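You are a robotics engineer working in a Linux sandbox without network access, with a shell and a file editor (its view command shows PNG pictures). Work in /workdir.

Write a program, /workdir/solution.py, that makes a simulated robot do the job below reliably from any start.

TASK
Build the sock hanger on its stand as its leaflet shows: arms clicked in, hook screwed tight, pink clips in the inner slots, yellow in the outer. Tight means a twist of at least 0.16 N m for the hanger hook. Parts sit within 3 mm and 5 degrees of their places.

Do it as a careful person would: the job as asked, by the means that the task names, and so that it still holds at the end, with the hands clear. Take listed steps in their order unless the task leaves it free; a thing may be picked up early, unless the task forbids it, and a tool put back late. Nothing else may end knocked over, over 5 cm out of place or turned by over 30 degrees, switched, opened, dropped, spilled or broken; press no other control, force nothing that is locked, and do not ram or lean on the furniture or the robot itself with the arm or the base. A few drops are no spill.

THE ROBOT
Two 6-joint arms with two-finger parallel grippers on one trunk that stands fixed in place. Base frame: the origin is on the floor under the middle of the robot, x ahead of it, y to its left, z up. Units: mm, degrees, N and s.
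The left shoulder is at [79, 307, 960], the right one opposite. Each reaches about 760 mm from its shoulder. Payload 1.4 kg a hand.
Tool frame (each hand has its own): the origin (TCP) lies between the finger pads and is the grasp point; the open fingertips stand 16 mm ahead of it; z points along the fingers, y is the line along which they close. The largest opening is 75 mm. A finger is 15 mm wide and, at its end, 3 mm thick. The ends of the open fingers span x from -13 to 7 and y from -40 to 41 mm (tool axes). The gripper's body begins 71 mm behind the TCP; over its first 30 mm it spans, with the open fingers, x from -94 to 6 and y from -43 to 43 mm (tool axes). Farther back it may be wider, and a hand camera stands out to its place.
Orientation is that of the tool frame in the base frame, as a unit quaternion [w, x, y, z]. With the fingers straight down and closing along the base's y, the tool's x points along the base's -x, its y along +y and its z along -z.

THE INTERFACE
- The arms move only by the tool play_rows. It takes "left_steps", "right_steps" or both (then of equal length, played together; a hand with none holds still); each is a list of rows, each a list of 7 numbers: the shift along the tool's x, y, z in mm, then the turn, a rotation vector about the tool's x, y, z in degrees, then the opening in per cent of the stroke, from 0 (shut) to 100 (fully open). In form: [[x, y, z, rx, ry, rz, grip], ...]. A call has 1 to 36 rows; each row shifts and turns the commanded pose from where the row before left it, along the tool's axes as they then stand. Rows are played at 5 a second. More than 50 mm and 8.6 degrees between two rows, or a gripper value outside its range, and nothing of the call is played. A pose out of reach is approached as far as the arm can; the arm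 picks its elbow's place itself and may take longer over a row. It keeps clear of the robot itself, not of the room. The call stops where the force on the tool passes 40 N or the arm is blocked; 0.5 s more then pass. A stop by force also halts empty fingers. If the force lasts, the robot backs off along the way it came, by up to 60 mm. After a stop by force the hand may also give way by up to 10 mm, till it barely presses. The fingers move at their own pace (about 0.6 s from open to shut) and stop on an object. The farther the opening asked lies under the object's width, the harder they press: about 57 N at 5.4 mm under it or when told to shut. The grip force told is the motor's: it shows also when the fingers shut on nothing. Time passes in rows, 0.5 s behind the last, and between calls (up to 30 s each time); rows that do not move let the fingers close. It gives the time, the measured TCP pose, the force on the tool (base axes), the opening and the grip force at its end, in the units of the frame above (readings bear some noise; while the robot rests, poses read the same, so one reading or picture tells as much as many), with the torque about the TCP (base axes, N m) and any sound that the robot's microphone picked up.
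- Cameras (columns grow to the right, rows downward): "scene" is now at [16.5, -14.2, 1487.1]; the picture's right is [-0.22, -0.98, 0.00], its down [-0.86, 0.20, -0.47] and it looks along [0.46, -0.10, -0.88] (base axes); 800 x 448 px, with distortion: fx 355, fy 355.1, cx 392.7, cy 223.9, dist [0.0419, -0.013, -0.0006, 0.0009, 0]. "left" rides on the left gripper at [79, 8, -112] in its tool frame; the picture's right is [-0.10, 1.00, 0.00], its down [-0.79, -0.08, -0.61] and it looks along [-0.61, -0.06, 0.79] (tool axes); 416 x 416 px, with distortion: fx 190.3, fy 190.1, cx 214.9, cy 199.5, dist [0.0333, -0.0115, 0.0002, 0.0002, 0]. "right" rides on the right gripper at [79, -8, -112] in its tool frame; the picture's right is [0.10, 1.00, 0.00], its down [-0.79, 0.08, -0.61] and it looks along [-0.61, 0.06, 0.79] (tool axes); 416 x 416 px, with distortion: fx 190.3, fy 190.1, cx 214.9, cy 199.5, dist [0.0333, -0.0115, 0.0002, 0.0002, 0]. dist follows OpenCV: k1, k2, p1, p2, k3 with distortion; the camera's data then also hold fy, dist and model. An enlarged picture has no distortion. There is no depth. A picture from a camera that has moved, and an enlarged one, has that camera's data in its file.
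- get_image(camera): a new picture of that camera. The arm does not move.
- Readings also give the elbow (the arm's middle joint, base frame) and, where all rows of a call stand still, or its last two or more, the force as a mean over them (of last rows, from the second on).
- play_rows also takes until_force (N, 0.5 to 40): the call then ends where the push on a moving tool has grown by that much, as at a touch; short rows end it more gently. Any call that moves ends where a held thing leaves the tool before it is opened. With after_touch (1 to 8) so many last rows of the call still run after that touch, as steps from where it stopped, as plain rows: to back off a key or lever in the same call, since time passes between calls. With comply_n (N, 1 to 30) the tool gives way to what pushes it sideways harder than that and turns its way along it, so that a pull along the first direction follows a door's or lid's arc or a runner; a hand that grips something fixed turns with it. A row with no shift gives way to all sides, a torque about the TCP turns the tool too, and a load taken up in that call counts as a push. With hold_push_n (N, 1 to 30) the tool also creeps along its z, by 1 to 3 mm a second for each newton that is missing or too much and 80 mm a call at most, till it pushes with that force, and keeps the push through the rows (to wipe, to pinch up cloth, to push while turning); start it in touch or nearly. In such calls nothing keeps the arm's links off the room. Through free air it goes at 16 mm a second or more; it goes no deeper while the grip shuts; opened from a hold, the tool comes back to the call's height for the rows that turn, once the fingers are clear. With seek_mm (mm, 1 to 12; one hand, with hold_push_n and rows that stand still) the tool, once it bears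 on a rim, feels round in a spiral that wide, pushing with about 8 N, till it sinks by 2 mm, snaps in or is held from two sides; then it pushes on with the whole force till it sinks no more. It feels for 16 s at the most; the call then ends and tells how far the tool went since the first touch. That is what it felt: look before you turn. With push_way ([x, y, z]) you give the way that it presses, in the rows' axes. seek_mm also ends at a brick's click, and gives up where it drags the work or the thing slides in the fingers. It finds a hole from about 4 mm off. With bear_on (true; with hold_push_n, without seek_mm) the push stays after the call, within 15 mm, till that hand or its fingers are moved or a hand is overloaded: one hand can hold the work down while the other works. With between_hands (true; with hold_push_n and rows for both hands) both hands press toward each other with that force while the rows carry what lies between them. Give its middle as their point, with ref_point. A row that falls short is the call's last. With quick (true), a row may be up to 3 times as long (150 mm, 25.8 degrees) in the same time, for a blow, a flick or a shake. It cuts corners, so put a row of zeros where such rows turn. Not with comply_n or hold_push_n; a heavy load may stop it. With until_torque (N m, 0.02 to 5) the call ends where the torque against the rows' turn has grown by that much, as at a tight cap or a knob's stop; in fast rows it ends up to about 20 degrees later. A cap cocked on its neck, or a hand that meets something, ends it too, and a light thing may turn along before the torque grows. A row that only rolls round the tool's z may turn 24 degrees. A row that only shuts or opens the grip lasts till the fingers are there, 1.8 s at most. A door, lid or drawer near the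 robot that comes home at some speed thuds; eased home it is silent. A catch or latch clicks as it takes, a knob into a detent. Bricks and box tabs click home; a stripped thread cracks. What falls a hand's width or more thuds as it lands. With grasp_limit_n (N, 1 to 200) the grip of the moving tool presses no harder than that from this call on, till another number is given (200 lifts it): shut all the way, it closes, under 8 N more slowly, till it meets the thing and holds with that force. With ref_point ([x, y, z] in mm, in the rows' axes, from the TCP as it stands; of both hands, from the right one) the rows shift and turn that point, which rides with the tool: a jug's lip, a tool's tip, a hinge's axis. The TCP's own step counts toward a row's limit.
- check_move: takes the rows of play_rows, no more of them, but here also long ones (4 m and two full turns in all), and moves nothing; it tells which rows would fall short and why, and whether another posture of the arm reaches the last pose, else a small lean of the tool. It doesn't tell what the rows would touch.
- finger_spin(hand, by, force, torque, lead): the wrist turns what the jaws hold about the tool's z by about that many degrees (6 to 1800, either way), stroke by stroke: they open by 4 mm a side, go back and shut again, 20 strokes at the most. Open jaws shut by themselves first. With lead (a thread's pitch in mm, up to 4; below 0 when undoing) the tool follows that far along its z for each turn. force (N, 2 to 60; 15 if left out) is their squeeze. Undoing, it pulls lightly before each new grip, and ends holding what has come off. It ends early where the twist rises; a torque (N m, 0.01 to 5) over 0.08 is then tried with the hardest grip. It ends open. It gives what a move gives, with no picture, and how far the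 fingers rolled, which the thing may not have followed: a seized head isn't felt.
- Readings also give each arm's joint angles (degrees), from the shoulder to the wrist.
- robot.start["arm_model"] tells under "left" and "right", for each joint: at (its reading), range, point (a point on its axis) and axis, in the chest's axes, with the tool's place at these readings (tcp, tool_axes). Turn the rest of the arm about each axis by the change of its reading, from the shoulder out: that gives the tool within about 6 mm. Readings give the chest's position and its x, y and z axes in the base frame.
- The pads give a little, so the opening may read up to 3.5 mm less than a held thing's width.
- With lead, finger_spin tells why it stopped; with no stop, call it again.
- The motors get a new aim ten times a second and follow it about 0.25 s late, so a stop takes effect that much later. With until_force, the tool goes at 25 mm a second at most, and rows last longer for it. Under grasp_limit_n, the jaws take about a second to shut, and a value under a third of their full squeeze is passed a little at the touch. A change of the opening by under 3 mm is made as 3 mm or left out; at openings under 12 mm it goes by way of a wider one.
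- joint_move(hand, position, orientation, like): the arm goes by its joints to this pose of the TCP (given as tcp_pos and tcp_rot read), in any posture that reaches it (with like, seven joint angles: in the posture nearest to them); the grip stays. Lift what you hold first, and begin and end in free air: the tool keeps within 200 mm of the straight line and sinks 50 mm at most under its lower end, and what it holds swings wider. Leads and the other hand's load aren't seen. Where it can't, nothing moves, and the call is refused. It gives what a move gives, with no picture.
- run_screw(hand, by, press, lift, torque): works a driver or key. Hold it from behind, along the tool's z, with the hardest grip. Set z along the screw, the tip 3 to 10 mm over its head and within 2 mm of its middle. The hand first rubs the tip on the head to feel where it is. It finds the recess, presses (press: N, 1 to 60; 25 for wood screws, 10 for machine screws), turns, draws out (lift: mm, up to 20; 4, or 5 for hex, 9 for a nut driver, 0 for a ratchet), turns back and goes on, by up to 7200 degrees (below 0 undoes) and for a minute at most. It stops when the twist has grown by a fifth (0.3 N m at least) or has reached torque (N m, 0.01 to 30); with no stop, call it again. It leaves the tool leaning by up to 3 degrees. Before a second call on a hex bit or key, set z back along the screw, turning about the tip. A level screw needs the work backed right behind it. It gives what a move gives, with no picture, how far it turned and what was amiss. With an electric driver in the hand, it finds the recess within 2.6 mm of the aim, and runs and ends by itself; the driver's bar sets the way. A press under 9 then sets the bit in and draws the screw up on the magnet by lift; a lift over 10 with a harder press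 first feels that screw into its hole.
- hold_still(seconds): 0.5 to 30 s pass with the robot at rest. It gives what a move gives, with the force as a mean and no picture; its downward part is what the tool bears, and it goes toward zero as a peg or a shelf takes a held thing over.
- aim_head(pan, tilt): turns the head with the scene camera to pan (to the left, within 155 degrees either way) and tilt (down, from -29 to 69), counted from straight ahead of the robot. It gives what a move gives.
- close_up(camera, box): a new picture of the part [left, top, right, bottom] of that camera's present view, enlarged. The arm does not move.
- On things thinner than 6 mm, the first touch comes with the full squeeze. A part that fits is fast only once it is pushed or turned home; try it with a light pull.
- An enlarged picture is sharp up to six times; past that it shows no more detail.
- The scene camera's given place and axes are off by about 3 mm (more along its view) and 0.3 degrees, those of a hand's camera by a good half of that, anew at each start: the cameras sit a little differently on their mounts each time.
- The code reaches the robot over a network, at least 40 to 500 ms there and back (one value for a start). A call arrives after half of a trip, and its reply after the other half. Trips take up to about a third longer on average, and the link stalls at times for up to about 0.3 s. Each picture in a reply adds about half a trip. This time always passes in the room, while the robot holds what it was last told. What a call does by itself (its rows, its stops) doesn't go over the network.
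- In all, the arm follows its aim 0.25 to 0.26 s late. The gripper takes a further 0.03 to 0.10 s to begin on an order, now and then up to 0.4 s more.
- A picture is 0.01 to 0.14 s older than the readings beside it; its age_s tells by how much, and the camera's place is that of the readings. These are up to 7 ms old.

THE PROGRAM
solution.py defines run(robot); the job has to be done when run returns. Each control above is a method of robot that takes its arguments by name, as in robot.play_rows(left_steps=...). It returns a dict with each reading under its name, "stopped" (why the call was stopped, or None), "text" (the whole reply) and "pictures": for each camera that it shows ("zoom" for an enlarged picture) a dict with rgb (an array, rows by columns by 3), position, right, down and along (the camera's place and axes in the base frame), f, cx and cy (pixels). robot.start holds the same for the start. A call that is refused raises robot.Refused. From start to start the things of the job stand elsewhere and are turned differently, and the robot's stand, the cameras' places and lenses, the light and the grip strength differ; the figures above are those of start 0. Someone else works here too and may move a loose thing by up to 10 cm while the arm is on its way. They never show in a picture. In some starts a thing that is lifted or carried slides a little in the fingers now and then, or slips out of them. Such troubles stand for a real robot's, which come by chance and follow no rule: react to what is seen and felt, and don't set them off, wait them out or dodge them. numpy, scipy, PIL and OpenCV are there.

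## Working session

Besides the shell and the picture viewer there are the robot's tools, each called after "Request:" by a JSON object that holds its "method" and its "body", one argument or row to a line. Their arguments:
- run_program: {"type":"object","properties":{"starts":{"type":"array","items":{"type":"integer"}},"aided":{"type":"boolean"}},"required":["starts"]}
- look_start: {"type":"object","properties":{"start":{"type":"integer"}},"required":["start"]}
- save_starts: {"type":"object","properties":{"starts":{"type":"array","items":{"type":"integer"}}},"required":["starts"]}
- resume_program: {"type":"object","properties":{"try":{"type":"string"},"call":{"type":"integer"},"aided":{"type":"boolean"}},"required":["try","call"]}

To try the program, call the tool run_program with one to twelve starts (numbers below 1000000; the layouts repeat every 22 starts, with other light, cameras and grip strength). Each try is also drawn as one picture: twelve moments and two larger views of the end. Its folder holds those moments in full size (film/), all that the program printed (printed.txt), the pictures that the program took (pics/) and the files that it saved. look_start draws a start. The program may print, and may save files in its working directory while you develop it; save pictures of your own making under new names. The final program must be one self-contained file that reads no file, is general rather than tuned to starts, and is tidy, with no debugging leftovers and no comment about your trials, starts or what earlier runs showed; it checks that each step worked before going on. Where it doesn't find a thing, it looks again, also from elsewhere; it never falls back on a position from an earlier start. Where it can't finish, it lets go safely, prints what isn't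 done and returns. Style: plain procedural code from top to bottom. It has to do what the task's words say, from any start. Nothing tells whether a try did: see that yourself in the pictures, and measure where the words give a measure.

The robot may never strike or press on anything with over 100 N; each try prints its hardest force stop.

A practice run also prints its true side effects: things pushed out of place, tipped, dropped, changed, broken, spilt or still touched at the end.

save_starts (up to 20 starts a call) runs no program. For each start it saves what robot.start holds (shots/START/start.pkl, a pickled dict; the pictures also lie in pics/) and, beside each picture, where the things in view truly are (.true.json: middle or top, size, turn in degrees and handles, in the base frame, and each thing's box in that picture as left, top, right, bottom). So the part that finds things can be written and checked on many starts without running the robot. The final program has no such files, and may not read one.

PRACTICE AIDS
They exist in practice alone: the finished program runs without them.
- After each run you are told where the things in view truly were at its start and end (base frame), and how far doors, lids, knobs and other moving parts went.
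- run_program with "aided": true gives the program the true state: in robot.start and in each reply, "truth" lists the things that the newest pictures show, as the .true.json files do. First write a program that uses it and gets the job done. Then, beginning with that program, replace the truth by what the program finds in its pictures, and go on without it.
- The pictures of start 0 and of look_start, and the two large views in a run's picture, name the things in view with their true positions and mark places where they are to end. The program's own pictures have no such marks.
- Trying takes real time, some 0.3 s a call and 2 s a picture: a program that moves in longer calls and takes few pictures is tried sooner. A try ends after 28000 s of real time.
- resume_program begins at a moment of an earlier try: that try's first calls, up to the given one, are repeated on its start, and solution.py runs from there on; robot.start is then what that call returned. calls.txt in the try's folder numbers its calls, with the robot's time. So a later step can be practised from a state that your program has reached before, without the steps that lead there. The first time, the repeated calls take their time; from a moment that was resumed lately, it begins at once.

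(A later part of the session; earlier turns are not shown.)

```bash
cd /workdir && cat src/00* 2>/dev/null; cat src/25_kit* src/30_fit*
```

```text
# ---------------------------------------------------------------- the parts of the kit
# rests: a part's frames over a spot of the table, one for each way in which it can lie there.
# grips: the tool's frames in the part's frame, by heading and tilt; fine tells which leave the part untouched.

TABLE, HUB_TOP = 720.0, 809.5
TILTS = np.arange(-135, 136, 5)


def resting(shape, middle, up, height=0):
    up = unit(up)
    axis = np.cross(up, UP) if abs(up[2]) < 0.9999 else (1, 0, 0)
    frame = pose(turn=unit(axis) * np.degrees(np.arccos(up[2]))) @ pose(-np.array(middle))
    return raised(frame, height - apply(frame, shape[0][:, :3])[:, 2].min())


def part(shape, middle, ups, gap=1.6):
    return dict(shape=shape, bulk=cloud(shape, gap), points=cloud(shape, 2.2 * gap), middle=np.array(middle, float),
                rests=[resting(shape, middle, up[:3], *up[3:]) for up in ups])


def grips(shape, spot, headings, thick, wide):
    """Grips that put the fingertips' middle on a spot, where the part is so thick; the fingers come so wide apart."""
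    frames = np.array([[tool_pose(spot, heading, tilt) @ pose((0, 0, -12)) for tilt in TILTS] for heading in headings])
    solids, points = [solid(corners) for corners in hand_parts(thick + 0.8)], shape[0][::4, :3]
    fine = [[min(depth_in(p, solids[:2]).min(), depth_in(p, solids[2:]).min() - 4) > 0
             for p in (apply(inv(grip), points) for grip in row)] for row in frames]
    return dict(grips=frames, fine=np.array(fine), spot=np.array(spot, float), thick=thick, wide=wide)


KIT = dict(arm=dict(part(ARM, (75, 0, 0), [(0, 0, 1, 7.2), (-0.098, 0, 1), (0, 0, -1), (0, 1, 0), (0, -1, 0)]),
                    **grips(ARM, (27, 0, 8), (0, 180), 12, 28)),
           hook=dict(part(HOOK, (0, 0, 10), [(0, 0, 1), (0.29, -0.94, -0.19), (0.29, 0.94, -0.19)]),
                     **grips(HOOK, (0, 0, 8.7), range(0, 360, 10), 38, 64)),
           pink=dict(part(CLIP, (0, 0, -30), [(0, 1, -0.02), (1, 0, -0.07)]),
                     **grips(CLIP, (0, 0, 9.3), range(0, 360, 10), 13, 30)),
           block=part(BLOCK, (0, 0, 0), [(0, 0, 1)], 3.5))
KIT["yellow"] = KIT["pink"]
COUNTS = dict(arm=6, hook=1, pink=6, yellow=6)
HUB_POINTS = cloud(joined(HUB, STAND), 1.8)

# ---------------------------------------------------------------- fitting shapes to pictures
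# "view" is a shape's frame in the camera's frame; "cover" lists solids, in the camera's frame, that may hide it.

def hidden(points, eye, solids, margin):
    hit = np.zeros(len(points), bool)
    ways = eye - points
    for planes in solids:
        depth, rate = points @ planes[:, :3].T + planes[:, 3] - margin, ways @ planes[:, :3].T
        cross = -depth / np.where(rate == 0, 1e-9, rate)
        hit |= np.where(rate < 0, cross, 0).max(1).clip(0) < np.where(rate >= 0, cross, 1).min(1).clip(None, 1)
    return hit


def in_sight(picture, shape, view, cover=(), border=4):
    """The edge points that should show: their rows, spots and normals in the picture."""
    edges = shape[0]
    eye = inv(view)[:3, 3]
    ways = eye - edges[:, :3]
    ways /= np.linalg.norm(ways, axis=1)[:, None]
    a, b = (ways * edges[:, 6:9]).sum(1), (ways * edges[:, 9:12]).sum(1)
    points = apply(view, edges[:, :3])
    rows = np.flatnonzero(((a * b < 0) | ((edges[:, 12] == 0) & (np.minimum(a, b) > 0.15))) & (points[:, 2] > 20))
    spots = pixels(picture, points[rows])
    rows = rows[((spots > border) & (spots < np.array(picture["rgb"].shape[1::-1]) - border)).all(1)]
    rows = rows[~hidden(edges[rows, :3], eye, shape[1], -0.15)]
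    rows = rows[~hidden(points[rows], np.zeros(3), cover, 1.0)]
    spots = pixels(picture, points[rows])
    along = pixels(picture, apply(view, edges[rows, :3] + 0.3 * edges[rows, 3:6])) - spots
    along /= np.linalg.norm(along, axis=1)[:, None] + 1e-9
    return rows, spots, np.c_[-along[:, 1], along[:, 0]]


def toned(picture):
    """The picture smoothed, with its dark parts lifted."""
    if "toned" not in picture:
        picture["toned"] = 14 * np.sqrt(cv2.GaussianBlur(picture["rgb"].astype(np.float32), (0, 0), 0.8) + 20)
    return picture["toned"]


def nearest_edges(picture, spots, normals, span):
    """How far along its normal each spot is from an edge of the picture, and that edge's weight."""
    steps = np.arange(-span - 1, span + 1.01, 0.5)
    profile = 0
    for side in (-1.5, 0, 1.5):
        grid = ((spots + side * normals[:, ::-1] * (1, -1))[:, None] + steps[None, :, None] * normals[:, None]).astype(np.float32)
        profile = profile + cv2.remap(toned(picture), grid[..., 0], grid[..., 1], cv2.INTER_LINEAR, borderMode=cv2.BORDER_REPLICATE) / 3
    slope, steps = np.linalg.norm(profile[:, 2:] - profile[:, :-2], axis=2), steps[1:-1]
    peaks = (slope[:, 1:-1] >= slope[:, :-2]) & (slope[:, 1:-1] > slope[:, 2:])
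    merit = peaks * np.minimum(slope[:, 1:-1], 18) * np.exp(-(steps[1:-1] / span) ** 2)
    i, j = np.arange(len(spots)), merit.argmax(1) + 1
    a, b, c = slope[i, j - 1], slope[i, j], slope[i, j + 1]
    offsets = steps[j] + np.clip(0.25 * (a - c) / np.minimum(a - 2 * b + c, -1e-6), -0.5, 0.5)
    return offsets, np.clip((b - 2) / 8, 0, 1) * (merit.max(1) > 0)


def refine(picture, shape, view, cover=(), give=(10, 10, 10, 6, 6, 6), spans=(8, 6, 4, 3, 2, 2), start=None):
    """Pulls a shape onto the picture's edges; give is how far (mm, degrees) it may be from view.

    Returns the new view, the share of its edges found, their count and the fit's information matrix."""
    step = np.zeros(6) if start is None else between(view, start)
    stiffness = np.diag(1 / np.array(give, float) ** 2)
    for span in spans:
        now = nudged(view, step)
        rows, spots, normals = in_sight(picture, shape, now, cover)
        if len(rows) < 12:
            return dict(view=view, share=0.0, count=0, info=np.zeros((6, 6)))
        offsets, weights = nearest_edges(picture, spots, normals, span)
        points = shape[0][rows, :3]
        slopes = np.array([((pixels(picture, apply(nudged(view, step + d), points)) - spots) * normals).sum(1) / 0.01
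                           for d in np.eye(6) * 0.01]).T
        change, scale = np.zeros(6), max(0.5, span / 4)
        for k in range(8):
            trust = 0.3 * weights / (1 + ((slopes @ change - offsets) / (scale * (3 if k < 2 else 1))) ** 2)
            info = slopes.T @ (slopes * trust[:, None])
            change = np.linalg.solve(info + stiffness, slopes.T @ (trust * offsets) - stiffness @ step)
        step = step + change
    share = float(np.mean((abs(slopes @ change - offsets) < 1.2) & (weights > 0.15)))
    return dict(view=nudged(view, step), share=share, count=len(rows), info=info)


def edge_maps(picture, shrink):
    """For eight directions, how plainly the shrunk picture has an edge across each."""
    key = ("maps", shrink)
    if key not in picture:
        small = cv2.resize(toned(picture), None, fx=1 / shrink, fy=1 / shrink, interpolation=cv2.INTER_AREA)
        dx, dy = cv2.Sobel(small, cv2.CV_32F, 1, 0) / 4, cv2.Sobel(small, cv2.CV_32F, 0, 1) / 4
        slope = np.array([np.linalg.norm(dx * np.cos(a) + dy * np.sin(a), axis=2) for a in np.arange(8) * np.pi / 8], np.float32)
        plain = np.clip((slope - 2 * np.roll(slope, 4, 0) - 2) / 25, 0, 1)
        picture[key] = np.array([cv2.GaussianBlur(m, (0, 0), 1.0) for m in plain - 0.5 * plain.mean(0)])
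    return picture[key]


def slide(picture, shape, view, cover, reach, shrink):
    """The best of all sideways shifts of a view, up to reach pixels: its merit and the shifted view."""
    rows, spots, normals = in_sight(picture, shape, view, cover, -reach / 2)
    if len(rows) < 12:
        return -1.0, view
    pick = np.linspace(0, len(rows) - 1, min(len(rows), 240)).astype(int)
    n = int(reach / shrink) + 1
    maps = np.pad(edge_maps(picture, shrink), ((0, 0), (2 * n + 2,) * 2, (2 * n + 2,) * 2))
    cells = np.round((spots[pick] + 0.5) / shrink - 0.5).astype(int) + n + 2
    ways = np.round(np.arctan2(normals[pick, 1], normals[pick, 0]) * 8 / np.pi).astype(int) % 8
    merit = sum(maps[k, y:y + 2 * n + 1, x:x + 2 * n + 1] for k, (x, y) in zip(ways, cells)) / len(pick)
    shift = (np.array(np.unravel_index(merit.argmax(), merit.shape)[::-1]) - n) * shrink
    middle = apply(view, shape[0][rows, :3]).mean(0)
    way = rays(picture, pixels(picture, middle) + shift)[0]
    return float(merit.max()), pose(unit(way) * size(middle) - middle) @ view


def search(picture, shape, views, reach, cover=(), give=(10, 10, 10, 6, 6, 6), keep=2, grain=1.2):
    """The best fit among several guessed views, each of which may be off sideways by reach (mm)."""
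    scale = picture["f"] / apply(views[0], shape[0][:, :3].mean(0))[2]
    shrink = int(np.clip(round(grain * scale), 1, 8))
    tries = sorted((slide(picture, shape, v, cover, reach * scale, shrink) for v in views), key=lambda t: -t[0])
    spans = [s for s in (12, 8, 6, 4) if s <= 2 * shrink + 2] + [3, 3, 2, 2]
    return max((refine(picture, shape, v, cover, give, spans) for _, v in tries[:keep]), key=lambda fit: fit["share"])
```

```bash
cd /workdir && cat src/40_move* src/50_start*
```

```text
# ---------------------------------------------------------------- where the hands truly are
# Each arm's errors: six joint offsets, the shoulder's shift (3) and lean (2), the camera's turn (3).

USUAL_ERRORS = np.array([0, 0, 0, 0, 0, 0, 2.1, 0, -2.2, 0, -1.0, 0, 0, 0])
ERROR_SPREAD = np.array([1, 0.6, 0.7, 2.5, 1.5, 2.5, 8, 5, 3, 0.15, 0.3, 0.15, 0.15, 0.15])
DEAD_BAND = np.array([0.05, 0.22, 0.1, 0.2, 0.23, 0.25])

now = {}


class Trouble(Exception):
    """A step that did not work out."""


def footing(hand, errors):
    return pose(shoulder(hand) + errors[6:9], (*errors[9:11], 0)) @ pose(-shoulder(hand))


def true_pose(hand, reading, errors=None):
    errors = now["errors"][hand] if errors is None else errors
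    q = joints_for(hand, reading)
    return footing(hand, errors) @ links(hand, q + errors[:6] + sag(hand, q))[-1] @ inv(links(hand, q)[-1]) @ reading


def reading_for(hand, tool):
    """What the motors will read when the tool is truly at this pose."""
    errors = now["errors"][hand]
    tool = inv(footing(hand, errors)) @ tool
    q = joints_for(hand, tool)
    return links(hand, q - errors[:6] - sag(hand, q))[-1] @ inv(links(hand, q)[-1]) @ tool


def reserve(hand, tool):
    """Degrees left to the nearest joint limit, for one pose or many; below zero it is out of reach."""
    errors = now["errors"][hand]
    q = joints_for(hand, inv(footing(hand, errors)) @ tool) - errors[:6]
    return np.minimum(q - JOINT_LOW, JOINT_HIGH - q).min(-1)


def where(hand):
    return true_pose(hand, read_pose(now["reply"], hand))


def mount(hand, errors=None):
    """The hand's camera in its tool's frame."""
    return now["mount"][hand] @ pose(turn=(now["errors"][hand] if errors is None else errors)[11:14])


def learn_from(hand, fit):
    """Adds a sight of the hub to what is known of an arm's errors."""
    noise = np.linalg.inv(fit["info"] + 1e-6 * np.eye(6)) + np.diag([0.6, 0.6, 0.4, 0.07, 0.07, 0.12]) ** 2
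    sights = now["sights"][hand]
    sights.append((read_pose(now["reply"], hand), fit["view"], now["hub"], np.linalg.cholesky(np.linalg.inv(noise)).T))

    def misses(errors):
        return np.concatenate([weigh @ between(view, inv(true_pose(hand, reading, errors) @ mount(hand, errors)) @ hub)
                               for reading, view, hub, weigh in sights])

    errors = now["errors"][hand]
    slopes = np.array([(misses(errors + d) - misses(errors)) / 0.01 for d in np.eye(14) * 0.01]).T
    for _ in range(4):
        miss = misses(errors)
        trust = np.repeat(1 / (1 + (miss.reshape(-1, 6) ** 2).sum(1) / 25), 6) if len(sights) > 3 else np.ones(len(miss))
        errors = errors - np.linalg.solve(slopes.T @ (slopes * trust[:, None]) + np.diag(ERROR_SPREAD ** -2.0),
                                          slopes.T @ (trust * miss) + (errors - USUAL_ERRORS) / ERROR_SPREAD ** 2)
    now["errors"][hand] = errors


# ---------------------------------------------------------------- moving

def opening(hand):
    return now["reply"][hand + "_opening"]


def force(hand):
    return np.array(now["reply"][hand + "_wrist_force"], float)


def play(hand, steps, **options):
    """Plays steps (tool axes) and tells whether all of them were played."""
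    rows = [[*map(float, step), float(np.clip(now["width"][hand] / 0.75, 0, 100))] for step in steps]
    for i in range(0, len(rows), 36):
        now["reply"] = now["robot"].play_rows(**{hand + "_steps": rows[i:i + 36]}, **options)
        if now["reply"]["stopped"]:
            return False
    return True


def steps_along(start, poses, pace, turn):
    steps = []
    for end in poses:
        whole = between(start, end)
        count = max(1, int(np.ceil(max(size(whole[:3]) / pace, size(whole[3:]) / turn))))
        frames = [nudged(start, whole * i / count) for i in range(count + 1)]
        steps += [between(a, b) for a, b in zip(frames, frames[1:])]
        start = end
    return steps


def move(hand, *poses, pace=40, turn=8, rest=1, **options):
    """Takes the tool through true poses. The command leads each joint by its friction's dead band."""
    aims = [read_pose(now["reply"], hand)] + [reading_for(hand, p) for p in poses]
    q = joints_for(hand, np.array(aims))
    lead = np.clip(3 * (q[-1] - q[-2]), -DEAD_BAND, DEAD_BAND)
    start, aims[-1] = links(hand, q[0] + now["slack"][hand])[-1], links(hand, q[-1] + lead)[-1]
    done = play(hand, steps_along(start, aims[1:], pace, turn) + [np.zeros(6)] * rest, **options)
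    lag = q[-1] - joints_for(hand, read_pose(now["reply"], hand))
    now["slack"][hand] = (lead + 0.5 * lag * (abs(lag).max() < 2.5)) * done
    return done


def settle(hand, target, within=0.6, tries=5):
    """In free air: works off what the soft joints leave between the tool and its target."""
    for _ in range(tries):
        miss = between(where(hand), target)
        if size(miss[:3]) < within and size(miss[3:]) < within:
            break
        move(hand, target, pace=20)


def set_width(hand, width, rest=4, **options):
    now["width"][hand] = width
    play(hand, [np.zeros(6)] * rest, **options)


# ---------------------------------------------------------------- looking

def close_up(camera, points, margin=6):
    """An enlarged picture that holds points given in the camera's frame."""
    lens = now["lens"][camera]
    frame = np.array(lens["rgb"].shape[1::-1], float)
    spots = pixels(lens, points[points[:, 2] > 20]).clip(0, frame)
    box = frame * np.clip(np.max((np.ptp(spots, axis=0) + 2 * margin) / frame), 1 / 6, 1)
    corner = np.clip((spots.min(0) + spots.max(0) - box) / 2, 0, frame - box)
    return now["robot"].close_up(camera=camera, box=[int(round(v)) for v in (*corner, *(corner + box))])["pictures"]["zoom"]


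def eye_of(camera):
    return now["scene"] if camera == "scene" else where(camera) @ mount(camera)


def own_fingers(hand):
    return [solid(corners) @ mount(hand) for corners in hand_parts(opening(hand))[:3]]


def sight(camera, shape, guesses, reach, give, cover=(), focus=None):
    """Fits a shape near its guessed frames, off by up to reach (mm); cover lists solids in the base frame."""
    eye = eye_of(camera)
    views = [inv(eye) @ guess for guess in guesses]
    points = np.vstack([apply(view, shape[0][::5, :3] if focus is None else focus) for view in views])
    if np.median(points[:, 2]) < 40:
        return dict(frame=guesses[0], view=views[0], share=0.0, count=0, info=np.zeros((6, 6)))
    picture = close_up(camera, points, 3 + reach * now["lens"][camera]["f"] / np.median(points[:, 2]))
    cover = [part @ eye for part in cover] + (own_fingers(camera) if camera in HANDS else [])
    fit = search(picture, shape, views, reach, cover, give)
    return dict(fit, frame=eye @ fit["view"], picture=picture, cover=cover)


# ---------------------------------------------------------------- getting ready

def rest_pose(hand):
    return tool_pose((250, 480 * SIDE[hand], 1010), 10 * SIDE[hand], 10)


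def overhead(picture, height, cell):
    """The scene picture redrawn as a plan of the level at this height; rows run along x."""
    x, y = np.meshgrid(np.arange(150, 850, cell), np.arange(-520, 520, cell), indexing="ij")
    spots = pixels(picture, apply(inv(now["scene"]), np.c_[x.ravel(), y.ravel(), np.full(x.size, height)]))
    spots = spots.reshape(*x.shape, 2).astype(np.float32)
    return cv2.remap(picture["rgb"], spots[..., 0], spots[..., 1], cv2.INTER_LINEAR), np.dstack([x, y])


def find_hub(picture):
    plan, places = overhead(picture, HUB_TOP, 2.0)
    x, y = np.meshgrid(np.arange(-22, 23) * 2.0, np.arange(-22, 23) * 2.0, indexing="ij")
    scores = []
    for yaw in range(0, 60, 10):
        angle, radius = np.radians(wrap(np.degrees(np.arctan2(y, x)) - yaw, 60)), np.hypot(x, y)
        face = (radius < 38) & ~((abs(radius * np.cos(angle) - 24) < 9.3) & (abs(radius * np.sin(angle)) < 6.4))
        scores.append(cv2.matchTemplate(plan.min(2).astype(np.float32), cv2.GaussianBlur(face.astype(np.float32), (0, 0), 1),
                                        cv2.TM_CCOEFF_NORMED))
    scores, shape = np.array(scores), joined(HUB, STAND)
    for _ in range(4):
        k, i, j = np.unravel_index(scores.argmax(), scores.shape)
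        scores[:, max(0, i - 15):i + 15, max(0, j - 15):j + 15] = -1
        view = inv(now["scene"]) @ spin(10 * k, (*places[i + 22, j + 22], HUB_TOP))
        fit = search(close_up("scene", apply(view, shape[0][:, :3])), shape, [view, view @ spin(5), view @ spin(-5)], 10,
                     give=(10, 10, 0.01, 0.01, 0.01, 6))
        hub = now["scene"] @ fit["view"]
        if fit["share"] > 0.55:
            way = hub[:3, 3] - now["scene"][:3, 3]
            return spin(bearing(hub[:3, 0]), hub[:3, 3] + way * (HUB_TOP - hub[2, 3]) / way[2])
    raise Trouble("the hub was not found")


def find_mount(hand):
    """Finds where the hand's camera sits from its picture of the open fingertips against the wall."""
    given = now["mount"][hand]
    for heading, tilt in ((0, 55), (-25, 62), (-10, 30)):
        move(hand, tool_pose((330, 480 * SIDE[hand], 1030), heading * SIDE[hand], tilt), rest=2)
        shape = fingertip_shape(opening(hand))
        picture = close_up(hand, apply(inv(given), shape[0][:, :3]), 12)
        fit = search(picture, shape, [pose((0, 0, d)) @ inv(given) for d in (-6, -3, 0, 3, 6)], 6,
                     give=(4, 4, 4, 0.05, 0.05, 0.05), grain=0.6)
        if fit["share"] > 0.8:
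            now["mount"][hand] = pose(inv(fit["view"])[:3, 3], given[:3, :3])
            return


def sight_hub(hand, reach, shape, cover=()):
    """Fits the hub in the hand's camera, where it may be off by reach (mm)."""
    view = inv(eye_of(hand)) @ now["hub"]
    picture = close_up(hand, apply(view, shape[0][:, :3]), 4 + reach * now["lens"][hand]["f"] / view[2, 3])
    give = np.array([1, 1, 1, 0.4, 0.4, 0.4]) * min(reach, 10)
    return search(picture, shape, [view], reach, own_fingers(hand) + list(cover), give)


def learn_arm(hand):
    """Views the hub from several postures to learn how the arm truly stands."""
    hub, shape = now["hub"][:3, 3], joined(HUB, STAND)
    outward = bearing(hub - shoulder(hand))
    for around, back, height, swing, tilt in ((0, 130, 130, 0, 20), (0, 70, 90, 25, 30), (25, 150, 90, 45, 0), (50, 100, 110, -10, 10),
                                              (-20, 90, 90, -20, 45), (-25, 160, 80, -45, -5), (-50, 110, 110, 5, 20)):
        way = outward + around
        target = tool_pose(hub + rot((0, 0, way)) @ (-back, 0, height), way + swing, tilt)
        while reserve(hand, target) < 8:
            target = pose(rot((0, 0, outward)) @ (-10, 0, 0)) @ target
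        move(hand, target, rest=2)
        for reach in ((45, 4) if len(now["sights"][hand]) < 1 else (15,) if len(now["sights"][hand]) < 3 else (8,)):
            fit = sight_hub(hand, reach, shape)
            if fit["share"] > 0.65:
                learn_from(hand, fit)
    if len(now["sights"][hand]) < 4:
        raise Trouble("the %s hand's camera does not make out the hub" % hand)
    move(hand, rest_pose(hand))


def get_ready(robot):
    start = robot.start
    now.update(robot=robot, reply=start, lens=start["pictures"], width={h: 75 for h in HANDS}, sights={h: [] for h in HANDS},
               errors={h: USUAL_ERRORS for h in HANDS}, slack={h: np.zeros(6) for h in HANDS},
               twist=0.0, built={}, things=[], seen=[], shunned=[], holding=None,
               mount={h: inv(read_pose(start, h)) @ camera_pose(start["pictures"][h]) for h in HANDS})
    for hand in HANDS:
        find_mount(hand)
        move(hand, rest_pose(hand))
    now["reply"] = robot.aim_head(pan=0, tilt=55)
    picture = robot.get_image(camera="scene")["pictures"]["scene"]
    now["scene"], now["overview"] = camera_pose(picture), picture
    now["hub"] = find_hub(picture)
    u, v = pixels(picture, inv(now["scene"])[:3] @ now["hub"][:, 3])[0].astype(int)
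    now["white"] = np.percentile(picture["rgb"][v - 10:v + 11, u - 10:u + 11], 85, axis=(0, 1)).astype(np.float32)
    for hand in HANDS:
        learn_arm(hand)
```

```bash
cd /workdir && cat src/55_world* src/60_survey* src/70_plan*
```

```text
# ---------------------------------------------------------------- what stands where
# A thing or a stop is a dict: kind, frame and site ("table", "hole", "pocket", "stud" or "slot").
# On the hanger it also has a name, and local: its frame in the hub's frame.

SLOT_RADIUS = dict(pink=76, yellow=125)
CELL, CORNER, MARGINS = 2.0, np.array([-100.0, -760.0]), (2, 6, 12, 20)


def hanger():
    return now["hub"] @ spin(now["twist"])


def on_hanger(kind, k, yaw=0):
    """The k-th place for a kind of part, with the part turned there by yaw."""
    site, place = dict(arm=("pocket", (0, 0, 0)), hook=("stud", (0, 0, 17.3))).get(kind) or ("slot", (SLOT_RADIUS[kind], 0, 9))
    local = spin(60 * k) @ spin(yaw, place)
    return dict(kind=kind, site=site, name=(kind, k), local=local, frame=hanger() @ local)


def frame_of(thing):
    return hanger() @ thing["local"] if "local" in thing else thing["frame"]


def points_of(thing):
    return apply(frame_of(thing), KIT[thing["kind"]]["bulk"])


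def hanger_points():
    hung = list(now["built"].values()) + [thing for thing in now["things"] if "local" in thing]
    return np.vstack([apply(hanger(), HUB_POINTS)] + [points_of(thing) for thing in hung])


def reliefs(*without):
    """Maps of how high things stand, with every thing widened by each of the margins."""
    things = [dict(kind="block", frame=now["block"])] + now["things"] + list(now["built"].values())
    points = np.vstack([now["clutter"], apply(hanger(), HUB_POINTS)]
                       + [points_of(thing) for thing in things if not any(thing is other for other in without)])
    points = points[np.argsort(points[:, 2])]
    relief = np.full((560, 760), TABLE, np.float32)
    relief[cells(points)] = points[:, 2].clip(TABLE)
    relief[:105, 200:560] = 1400
    return np.array([cv2.dilate(relief, disc(int(margin / CELL))) for margin in MARGINS])


def cells(points):
    index = ((points[..., :2] - CORNER) / CELL).astype(int)
    return index[..., 0].clip(0, 559), index[..., 1].clip(0, 759)


@functools.lru_cache(None)
def hand_points(width):
    """Points on the hand's skin, those of the fingertips first, and how many these are."""
    parts = hand_parts(width)
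    tips = np.vstack([skin(corners[:8], 4.5) for corners in parts[:2]])
    others = np.vstack([skin(corners, gap) for corners, gap in zip(parts, (11, 11, 14, 28, 11, 14))])
    return np.vstack([tips, others[others[:, 2] < -11]]).astype(np.float32), len(tips)


def room(hand, tools, width, maps, load=()):
    """For each pose: 0 if the hand or its load touches something, up to 3 if all is well clear."""
    points, tips = hand_points(round(width))
    points = np.vstack([points, np.reshape(load, (-1, 3))]).astype(np.float32)
    points = points @ tools[:, :3, :3].transpose(0, 2, 1).astype(np.float32) + tools[:, None, :3, 3].astype(np.float32)
    q = np.radians(joints_for(hand, tools))
    swing, pitch = -SIDE[hand] * q[:, 0], q[:, 1:4].sum(1) - np.pi
    ahead = np.c_[np.cos(swing) * np.cos(pitch), np.sin(swing) * np.cos(pitch), -np.sin(pitch)]
    wrist = (tools @ inv(FLANGE))[:, :3, 3]
    points = np.concatenate([points, np.stack([wrist + ahead * d - 35 * UP for d in (40, 70, 100)], 1)], 1)
    where_, height = cells(points), points[..., 2]
    gaps = [height - relief[where_] for relief in maps]
    above_table = height[:, tips:].min(1) - TABLE
    return np.sum([(gaps[k][:, :tips].min(1) > -2.5) & (gaps[k + 1][:, tips:].min(1) > MARGINS[k + 1] - 3)
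                   & (above_table > 5) for k in range(3)], axis=0)


def effort(hand, tools, width, maps, offsets=((0, 0, 20),)):
    """How awkward each pose is, also shifted by the offsets; infinite where it cannot be had."""
    spare = reserve(hand, tools)
    rows = np.flatnonzero(spare > 3)
    for offset in offsets:
        spare[rows] = np.minimum(spare[rows], reserve(hand, pose(offset) @ tools[rows]))
    rows, cost = np.flatnonzero(spare > 3), np.full(len(tools), np.inf)
    if len(rows):
        space = np.min([room(hand, pose(o) @ tools[rows], width, maps) for o in [(0, 0, 0), *offsets[1:]]], axis=0)
        cost[rows] = (np.maximum(0, 25 - spare[rows]) / 11) ** 2 + np.array([np.inf, 4, 1, 0])[space]
    return cost


# ---------------------------------------------------------------- finding the things on the table

def panorama():
    """One sharp picture of the table, put together from nine enlarged ones."""
    lens = now["lens"]["scene"]
    whole = dict(f=4 * lens["f"], cx=1120.0, cy=460.0, rgb=np.zeros((1240, 2240, 3), np.uint8))
    for u, v in itertools.product((-192, 0, 192), (-64, 40, 144)):
        u, v = int(u + lens["cx"]), int(v + lens["cy"])
        tile = now["robot"].close_up(camera="scene", box=[u - 100, v - 56, u + 100, v + 56])["pictures"]["zoom"]
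        spots = np.indices((20, 10)).T.reshape(-1, 2) * 40 + 20
        same = pixels(now["overview"], rays(tile, spots)).astype(int)
        gain = np.median((now["overview"]["rgb"][same[:, 1], same[:, 0]] + 1.0) / (tile["rgb"][spots[:, 1], spots[:, 0]] + 1.0), 0)
        k = whole["f"] / tile["f"]
        fit_in = np.array([[k, 0, whole["cx"] - k * tile["cx"]], [0, k, whole["cy"] - k * tile["cy"]]])
        cv2.warpAffine((tile["rgb"] * gain).clip(0, 255).astype(np.uint8), fit_in, (2240, 1240), whole["rgb"],
                       borderMode=cv2.BORDER_TRANSPARENT)
    return whole


def ramp(value, low, high):
    return np.clip((value - low) / (high - low), 0, 1)


def tints(rgb):
    """For each colour of the kit, how plainly each pixel has it."""
    hue, rich, bright = cv2.split(cv2.cvtColor(rgb.astype(np.float32) / now["white"], cv2.COLOR_RGB2HSV))
    plain = ramp(rich * bright, 0.07, 0.14) * ramp(rich, 0.25, 0.4)
    return dict(arm=plain * ramp(abs(hue - 186), 30, 18), pink=plain * ramp(abs(hue - 332), 28, 18),
                yellow=plain * ramp(abs(hue - 50), 13, 9), wood=plain * ramp(abs(hue - 25), 20, 14),
                hook=ramp(bright, 0.45, 0.65) * ramp(rich, 0.3, 0.2))


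def shrunk(picture, times):
    return dict(f=picture["f"] / times, cx=(picture["cx"] + 0.5) / times - 0.5, cy=(picture["cy"] + 0.5) / times - 0.5,
                rgb=cv2.resize(picture["rgb"], None, fx=1 / times, fy=1 / times, interpolation=cv2.INTER_AREA))


def cropped(picture, points, margin):
    spots = pixels(picture, apply(inv(now["scene"]), points))
    (u0, v0), (u1, v1) = np.maximum(spots.min(0) - margin, 0).astype(int), (spots.max(0) + margin).astype(int)
    return dict(f=picture["f"], cx=picture["cx"] - u0, cy=picture["cy"] - v0, rgb=picture["rgb"][v0:v1, u0:u1])


def stamp(picture, points, grow=0):
    """Marks where points of the base frame show in a scene picture."""
    mark = np.zeros(picture["rgb"].shape[:2], np.float32)
    u, v = np.round(pixels(picture, apply(inv(now["scene"]), points))).astype(int).T
    mark[v.clip(0, mark.shape[0] - 1), u.clip(0, mark.shape[1] - 1)] = 1
    return cv2.dilate(mark, np.ones((2 * grow + 1,) * 2))


def best_matches(small, tint, spot, bulk, rests, reach, step):
    """Lays a thing's outline, at each rest and turn, over the colour near a spot; the best come first."""
    matches, to_camera = [], inv(now["scene"])
    n = reach + int(np.ptp(bulk, axis=0).max() / 2) + 8
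    u0, v0 = np.array(spot, int)
    patch = np.pad(tint, n)[v0:v0 + 2 * n + 1, u0:u0 + 2 * n + 1]
    for k, rest in enumerate(rests):
        points = apply(rest, bulk)
        level = TABLE + points[:, 2].mean()
        here = on_level(small, now["scene"], [spot], level)[0]
        for yaw in range(0, 360, step):
            ground = spin(yaw, (*here[:2], TABLE))
            spots = np.round(pixels(small, apply(to_camera @ ground, points))).astype(int)
            corner = spots.min(0) - 4
            inside = np.zeros(np.ptp(spots, axis=0)[::-1] + 9, np.float32)
            inside[spots[:, 1] - corner[1], spots[:, 0] - corner[0]] = 1
            around = cv2.dilate(inside, np.ones((7, 7))) - inside
            merit = cv2.matchTemplate(patch, inside / inside.sum() - around / around.sum(), cv2.TM_CCORR)
            middle = np.array([u0, v0]) - n - corner
            v, u = np.indices(merit.shape)
            merit[np.hypot(u + middle[0], v + middle[1]) > reach] = -1
            v, u = np.unravel_index(merit.argmax(), merit.shape)
            there = on_level(small, now["scene"], [spot + middle + (u, v)], level)[0]
            matches.append((merit.max(), k, pose(there - here) @ ground))
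    return sorted(matches, key=lambda match: -match[0])


def disc(radius):
    return cv2.getStructuringElement(cv2.MORPH_ELLIPSE, (2 * radius + 1,) * 2)


def standing_out(tint, blur):
    return cv2.GaussianBlur(tint, (0, 0), blur) - 1.3 * cv2.GaussianBlur(tint, (0, 0), 3 * blur)


def best_fit(picture, kind, matches, step):
    """Tries the good matches, one for each rest and rough turn, on the sharp picture's edges."""
    tried, best = [], (0, 0.0, None)
    for merit, k, ground in matches:
        yaw = bearing(ground[:3, 0])
        if merit > max(0.3, matches[0][0] - 0.15) and all(k != j or abs(wrap(yaw - other)) > 2.5 * step for j, other in tried):
            tried.append((k, yaw))
            shape = placed(KIT[kind]["shape"], KIT[kind]["rests"][k])
            fit = search(cropped(picture, apply(ground, shape[0][:, :3]), 30), shape,
                         [inv(now["scene"]) @ ground @ spin(step * d) for d in (0, -0.4, 0.4)], 4, give=(5, 5, 0.01, 0.7, 0.7, 5))
            best = max(best, (fit["share"] + 0.3 * merit, fit["share"], now["scene"] @ fit["view"] @ KIT[kind]["rests"][k]),
                       key=lambda entry: entry[0])
            if len(tried) > 9 or best[1] < 0.35 and len(tried) > 3:
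                break
    return best[1:]


def find_lying(picture, small, tint, area, kind, wanted):
    """The frames of up to so many things of a kind that lie in an area, wherever its colour stands out."""
    bulk, rests = KIT[kind]["bulk"], KIT[kind]["rests"]
    blur, reach, step = dict(arm=(4, 32, 8), hook=(5, 14, 15), block=(16, 70, 4)).get(kind, (3, 22, 10))
    seeds, found, misses = standing_out(tint, blur) * area, [], 0
    while len(found) < wanted and misses < 15 and seeds.max() > 0.12:
        seed = np.array(np.unravel_index(seeds.argmax(), seeds.shape)[::-1])
        _, k, ground = best_matches(small, tint, seed, bulk, rests[:2], reach, step)[0]
        spot = pixels(small, apply(inv(now["scene"]) @ ground @ rests[k], KIT[kind]["middle"]))[0]
        spot = np.round(spot).clip(0, np.array(tint.shape[::-1]) - 1)
        share, frame = best_fit(picture, kind, best_matches(small, tint, spot, bulk, rests, 9, step), step)
        if share > 0.6:
            found.append(frame)
            tint = tint * (1 - stamp(small, apply(frame, bulk), 2))
            seeds = np.minimum(seeds, standing_out(tint, blur))
        else:
            misses += 1
            cv2.circle(seeds, tuple(map(int, seed)), reach // 2 + 6, 0, -1)
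    return found


def find_standing(small, tint, block, unseen):
    """Which clips stand in which holes of the block: the choice that best explains the colours."""
    bulk = KIT["pink"]["bulk"]
    frames = sorted((block @ hole for hole in HOLES), key=lambda f: -size(f[:3, 3] - now["scene"][:3, 3]))
    marks = np.array([stamp(small, apply(f, bulk[bulk[:, 2] > -50])) > 0 for f in frames])
    area = marks.any(0) & (unseen == 0)
    seen, marks = np.c_[tint["pink"][area], tint["yellow"][area]], marks[:, area]
    looks, kinds = {None: (0, 0), "pink": (1, 0), "yellow": (0, 1)}, [None] * len(frames)

    def misfit(choice):
        drawn = np.zeros_like(seen)
        for mark, kind in zip(marks, choice):
            drawn[mark & bool(kind)] = looks[kind]
        return ((drawn - seen) ** 2).sum()

    for i in list(range(len(frames)))[::-1] * 3:
        kinds[i] = min(looks, key=lambda kind: misfit(kinds[:i] + [kind] + kinds[i + 1:]))
    return [dict(kind=kind, frame=frame, site="hole") for kind, frame in zip(kinds, frames) if kind]


def find_leaflet(small, white, places):
    """Where the leaflet shows, and points on its face: it is the large white patch nearest to the hub."""
    large = cv2.morphologyEx(cv2.morphologyEx((white > 0.5).astype(np.uint8), cv2.MORPH_CLOSE, disc(5)), cv2.MORPH_OPEN, disc(14))
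    away = np.linalg.norm(places - now["hub"][:3, 3], axis=2)
    labels = cv2.connectedComponents(large * (away < 450))[1]
    if not labels.any():
        return large * 0, np.zeros((0, 3))
    patch = labels == labels.flat[np.where(labels > 0, away, np.inf).argmin()]
    hull = cv2.convexHull(cv2.findNonZero(patch.astype(np.uint8)))[:, 0]
    corners, wall = places[hull[:, 1], hull[:, 0]], []
    for a, b in zip(corners, np.roll(corners, -1, 0)):
        back = np.cross(b - a, UP) / max(size(b - a), 1e-6)
        if size(b - a) > 60 and back @ unit((a + b) / 2 - now["hub"][:3, 3]) > 0.3:
            wall += [p + (0.3 * back + UP) * h for p in np.linspace(a, b, int(size(b - a) / 12)) for h in range(0, 260, 12)]
    return cv2.fillConvexPoly(large * 0, hull, 1), np.array(wall).reshape(-1, 3)


def survey(*kinds):
    """Looks over the table anew: what is in its place, where the other parts are and what else is in the way."""
    for hand in HANDS:
        park(hand)
    picture = panorama()
    small = shrunk(picture, 3)
    tint = tints(small["rgb"])
    height, width = tint["arm"].shape
    places = on_level(small, now["scene"], np.indices((width, height)).T.reshape(-1, 2), TABLE).reshape(height, width, 3)
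    hanger = stamp(small, hanger_points(), 2)
    leaflet, wall = find_leaflet(small, tint["hook"] * (1 - hanger), places)
    area = (np.linalg.norm(places - now["hub"][:3, 3], axis=2) < 560) * (places[..., 0] > 130)
    blocks = find_lying(picture, small, (tint["wood"] + tint["pink"] + tint["yellow"]) * (1 - hanger), area, "block", 1)
    if not blocks:
        raise Trouble("the block of clips was not found")
    now["block"], things = blocks[0], find_standing(small, tint, blocks[0], hanger)
    known = np.maximum(hanger, stamp(small, np.vstack([hanger_points()] + [points_of(thing) for thing in things]), 2))
    for kind, count in COUNTS.items():
        missing = count - sum(thing["kind"] == kind for thing in things + list(now["built"].values()))
        frames = find_lying(picture, small, tint[kind] * (1 - known), area * (1 - leaflet), kind, missing)
        things += [dict(kind=kind, frame=frame, site="table") for frame in frames]
    known = np.maximum(known, stamp(small, apply(now["block"], KIT["block"]["bulk"]), 3))
    v, u = np.nonzero(cv2.morphologyEx(tint["wood"] * (1 - known) * (1 - leaflet) * area, cv2.MORPH_OPEN, disc(1)) > 0.5)
    now["things"], now["clutter"] = things, np.vstack([wall, on_level(small, now["scene"], np.c_[u, v], TABLE + 15)])
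    now["seen"] += [apply(thing["frame"], KIT[thing["kind"]]["middle"])[:2] for thing in things]


# ---------------------------------------------------------------- choosing hand, grip and way

HOP = 7.0


def slot_way(stop):
    """The direction in which a slot is open."""
    return (hanger() @ spin(60 * stop["name"][1]))[:3, :3] @ (0, -1, 0)


def efforts(stop, maps, picking):
    """For each hand and grip, how awkward it is to hold a part at a stop."""
    kit, frame = KIT[stop["kind"]], frame_of(stop)
    tools = frame @ kit["grips"]
    usable = kit["fine"] & (abs(tools[..., 2, 1]) < 0.2) & (tools[..., 2, 2] < (-0.62 if stop["site"] == "stud" else -0.49))
    offsets = [(0, 0, 20)] + ([slot_way(stop) * 26 + 6 * UP] if stop["site"] == "slot" else [])
    width = kit["wide"] if picking or stop["site"] != "pocket" else 20
    cost = np.full((2, *usable.shape), np.inf)
    for i, hand in enumerate(HANDS):
        cost[i][usable] = effort(hand, tools[usable], width, maps, offsets)
        for turn in (-20, -40, -60) if stop["site"] == "stud" else ():
            cost[i][usable] = np.maximum(cost[i][usable], effort(hand, frame @ spin(turn) @ kit["grips"][usable], width, maps))
    for hand, tool in now["shunned"]:
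        near = (np.linalg.norm(tools[..., :3, 3] - tool[:3, 3], axis=-1) < 15) & ((tools[..., :3, :3] * tool[:3, :3]).sum((-1, -2)) > 2.9)
        cost[HANDS.index(hand)] += 6 * near
    return cost


def tipped(cost):
    """Efforts for setting the hook down on a slant, from which it drops upright."""
    padded = np.pad(cost, ((0, 0), (0, 0), (6, 6)), constant_values=np.inf)
    return np.array([padded[..., 6 + k:6 + k + cost.shape[2]] + (k / 3) ** 2 for k in range(-6, 7)])


def free_spots(maps):
    """Some spots of the bare table, near the hub or among the places where parts have lain."""
    grid = np.stack(np.meshgrid(np.arange(240, 700, 20), np.arange(-400, 420, 20), [TABLE]), -1).reshape(-1, 3)
    hull = ConvexHull(np.vstack([now["seen"], now["hub"][:2, 3] + circle(250, 16)])).equations
    free = cv2.distanceTransform((maps[0] <= TABLE).astype(np.uint8), cv2.DIST_L2, 3)[cells(grid)] * CELL
    free = np.minimum(free, 90) * ((grid[:, :2] @ hull[:, :2].T + hull[:, 2]).max(1) < 0) - grid[:, 0] / 25
    spots = []
    while len(spots) < 10 and free.max() > 12:
        spots.append(grid[free.argmax()])
        free[np.linalg.norm(grid - spots[-1], axis=1) < 70] = 0
    return spots


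def way_stops(kind, maps):
    """Stops where a part can be set down, to be taken anew with another grip or hand."""
    if kind in SLOT_RADIUS:
        taken = list(now["built"]) + [thing.get("name") for thing in now["things"]]
        return [on_hanger(kind, k, yaw) for k in range(6) if (kind, k) not in taken for yaw in range(0, 360, 20)]
    rests = KIT[kind]["rests"][1:2] if kind == "arm" else KIT[kind]["rests"]
    stops = [dict(kind=kind, site="table", frame=spin(yaw, spot) @ rest)
             for spot in free_spots(maps) for rest in rests for yaw in range(0, 360, 20)]
    return [stop for stop in stops if maps[2][cells(apply(stop["frame"], KIT[kind]["points"]))].max() <= TABLE]


def open_goals(kind):
    """The free places for a kind of part; each is a list of stops that are all equally right."""
    free = [k for k in range(COUNTS[kind]) if (kind, k) not in now["built"]]
    if kind == "arm" and 3 < len(free) < 6:
        free = [k for k in free if ("arm", (k + 2) % 6) in now["built"] or ("arm", (k + 4) % 6) in now["built"]]
    yaws = dict(arm=[0], hook=range(0, 360, 20)).get(kind, [0, 180])
    return [[on_hanger(kind, k, yaw) for yaw in yaws] for k in free]


def choose(kind):
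    """The next move of a part: the thing, the hand, the grip, the stop and the slant at which to let go there.

    The most awkward place is served first, by way of up to two other stops if need be."""
    things = [thing for thing in now["things"] if thing["kind"] == kind]
    things = [thing for thing in things if thing["site"] == "slot"][:1] or things
    if not things:
        raise Trouble("no further %s was found" % kind)
    habit = ((abs(TILTS) - 25) / 45) ** 2 + 0.5 * (TILTS < 0)
    picks = np.array([efforts(thing, reliefs(thing), True) + habit for thing in things])
    overhung = np.reshape([size(frame_of(thing)[:2, 3] - now["hub"][:2, 3]) < 190 for thing in things], (-1, 1, 1, 1))
    maps, routes, stops = reliefs(*things[:len(things) == 1]), [], None
    for goal in open_goals(kind):
        ends = np.array([efforts(stop, maps, False) for stop in goal])
        options, onward = goal, ends
        if (picks + ends.min(0)).min() > HOP:
            if stops is None:
                stops = way_stops(kind, maps)
                takes = np.array([efforts(stop, maps, True) for stop in stops]).reshape(-1, *ends.shape[1:])
                leaves = np.array([tipped(c).min(0) if slanting(stop) else c for stop, c in zip(stops, takes)]).reshape(takes.shape)
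            for _ in range(2):
                worth = HOP + (takes + habit + onward.min(0)).min((1, 2, 3))
                options = goal + [dict(stop, bound=goal[0]["name"]) for stop in stops]
                onward = np.concatenate([ends, leaves + worth[:, None, None, None]])
        total = picks + onward.min(0)
        i, *grip = np.unravel_index((total - 5 * overhung).argmin(), total.shape)
        stop = options[onward[(slice(None), *grip)].argmin()]
        slant = 5 * (tipped(efforts(stop, maps, True))[(slice(None), *grip)].argmin() - 6) if slanting(stop) else 0
        urge = total.min() + 1000 * (things[i].get("bound") == goal[0]["name"])
        if urge < np.inf:
            routes.append((urge, things[i], HANDS[grip[0]], KIT[kind]["grips"][grip[1], grip[2]], stop, slant))
        now["log"] = now.get("log", []) + [round(float(total.min()), 1)]
    if not routes:
        raise Trouble("no way was found to bring a %s to its place" % kind)
    return max(routes, key=lambda route: route[0])[1:]


def slanting(stop):
    return stop["kind"] == "hook" and stop["site"] == "table" and lean(stop["frame"]) < 10
```

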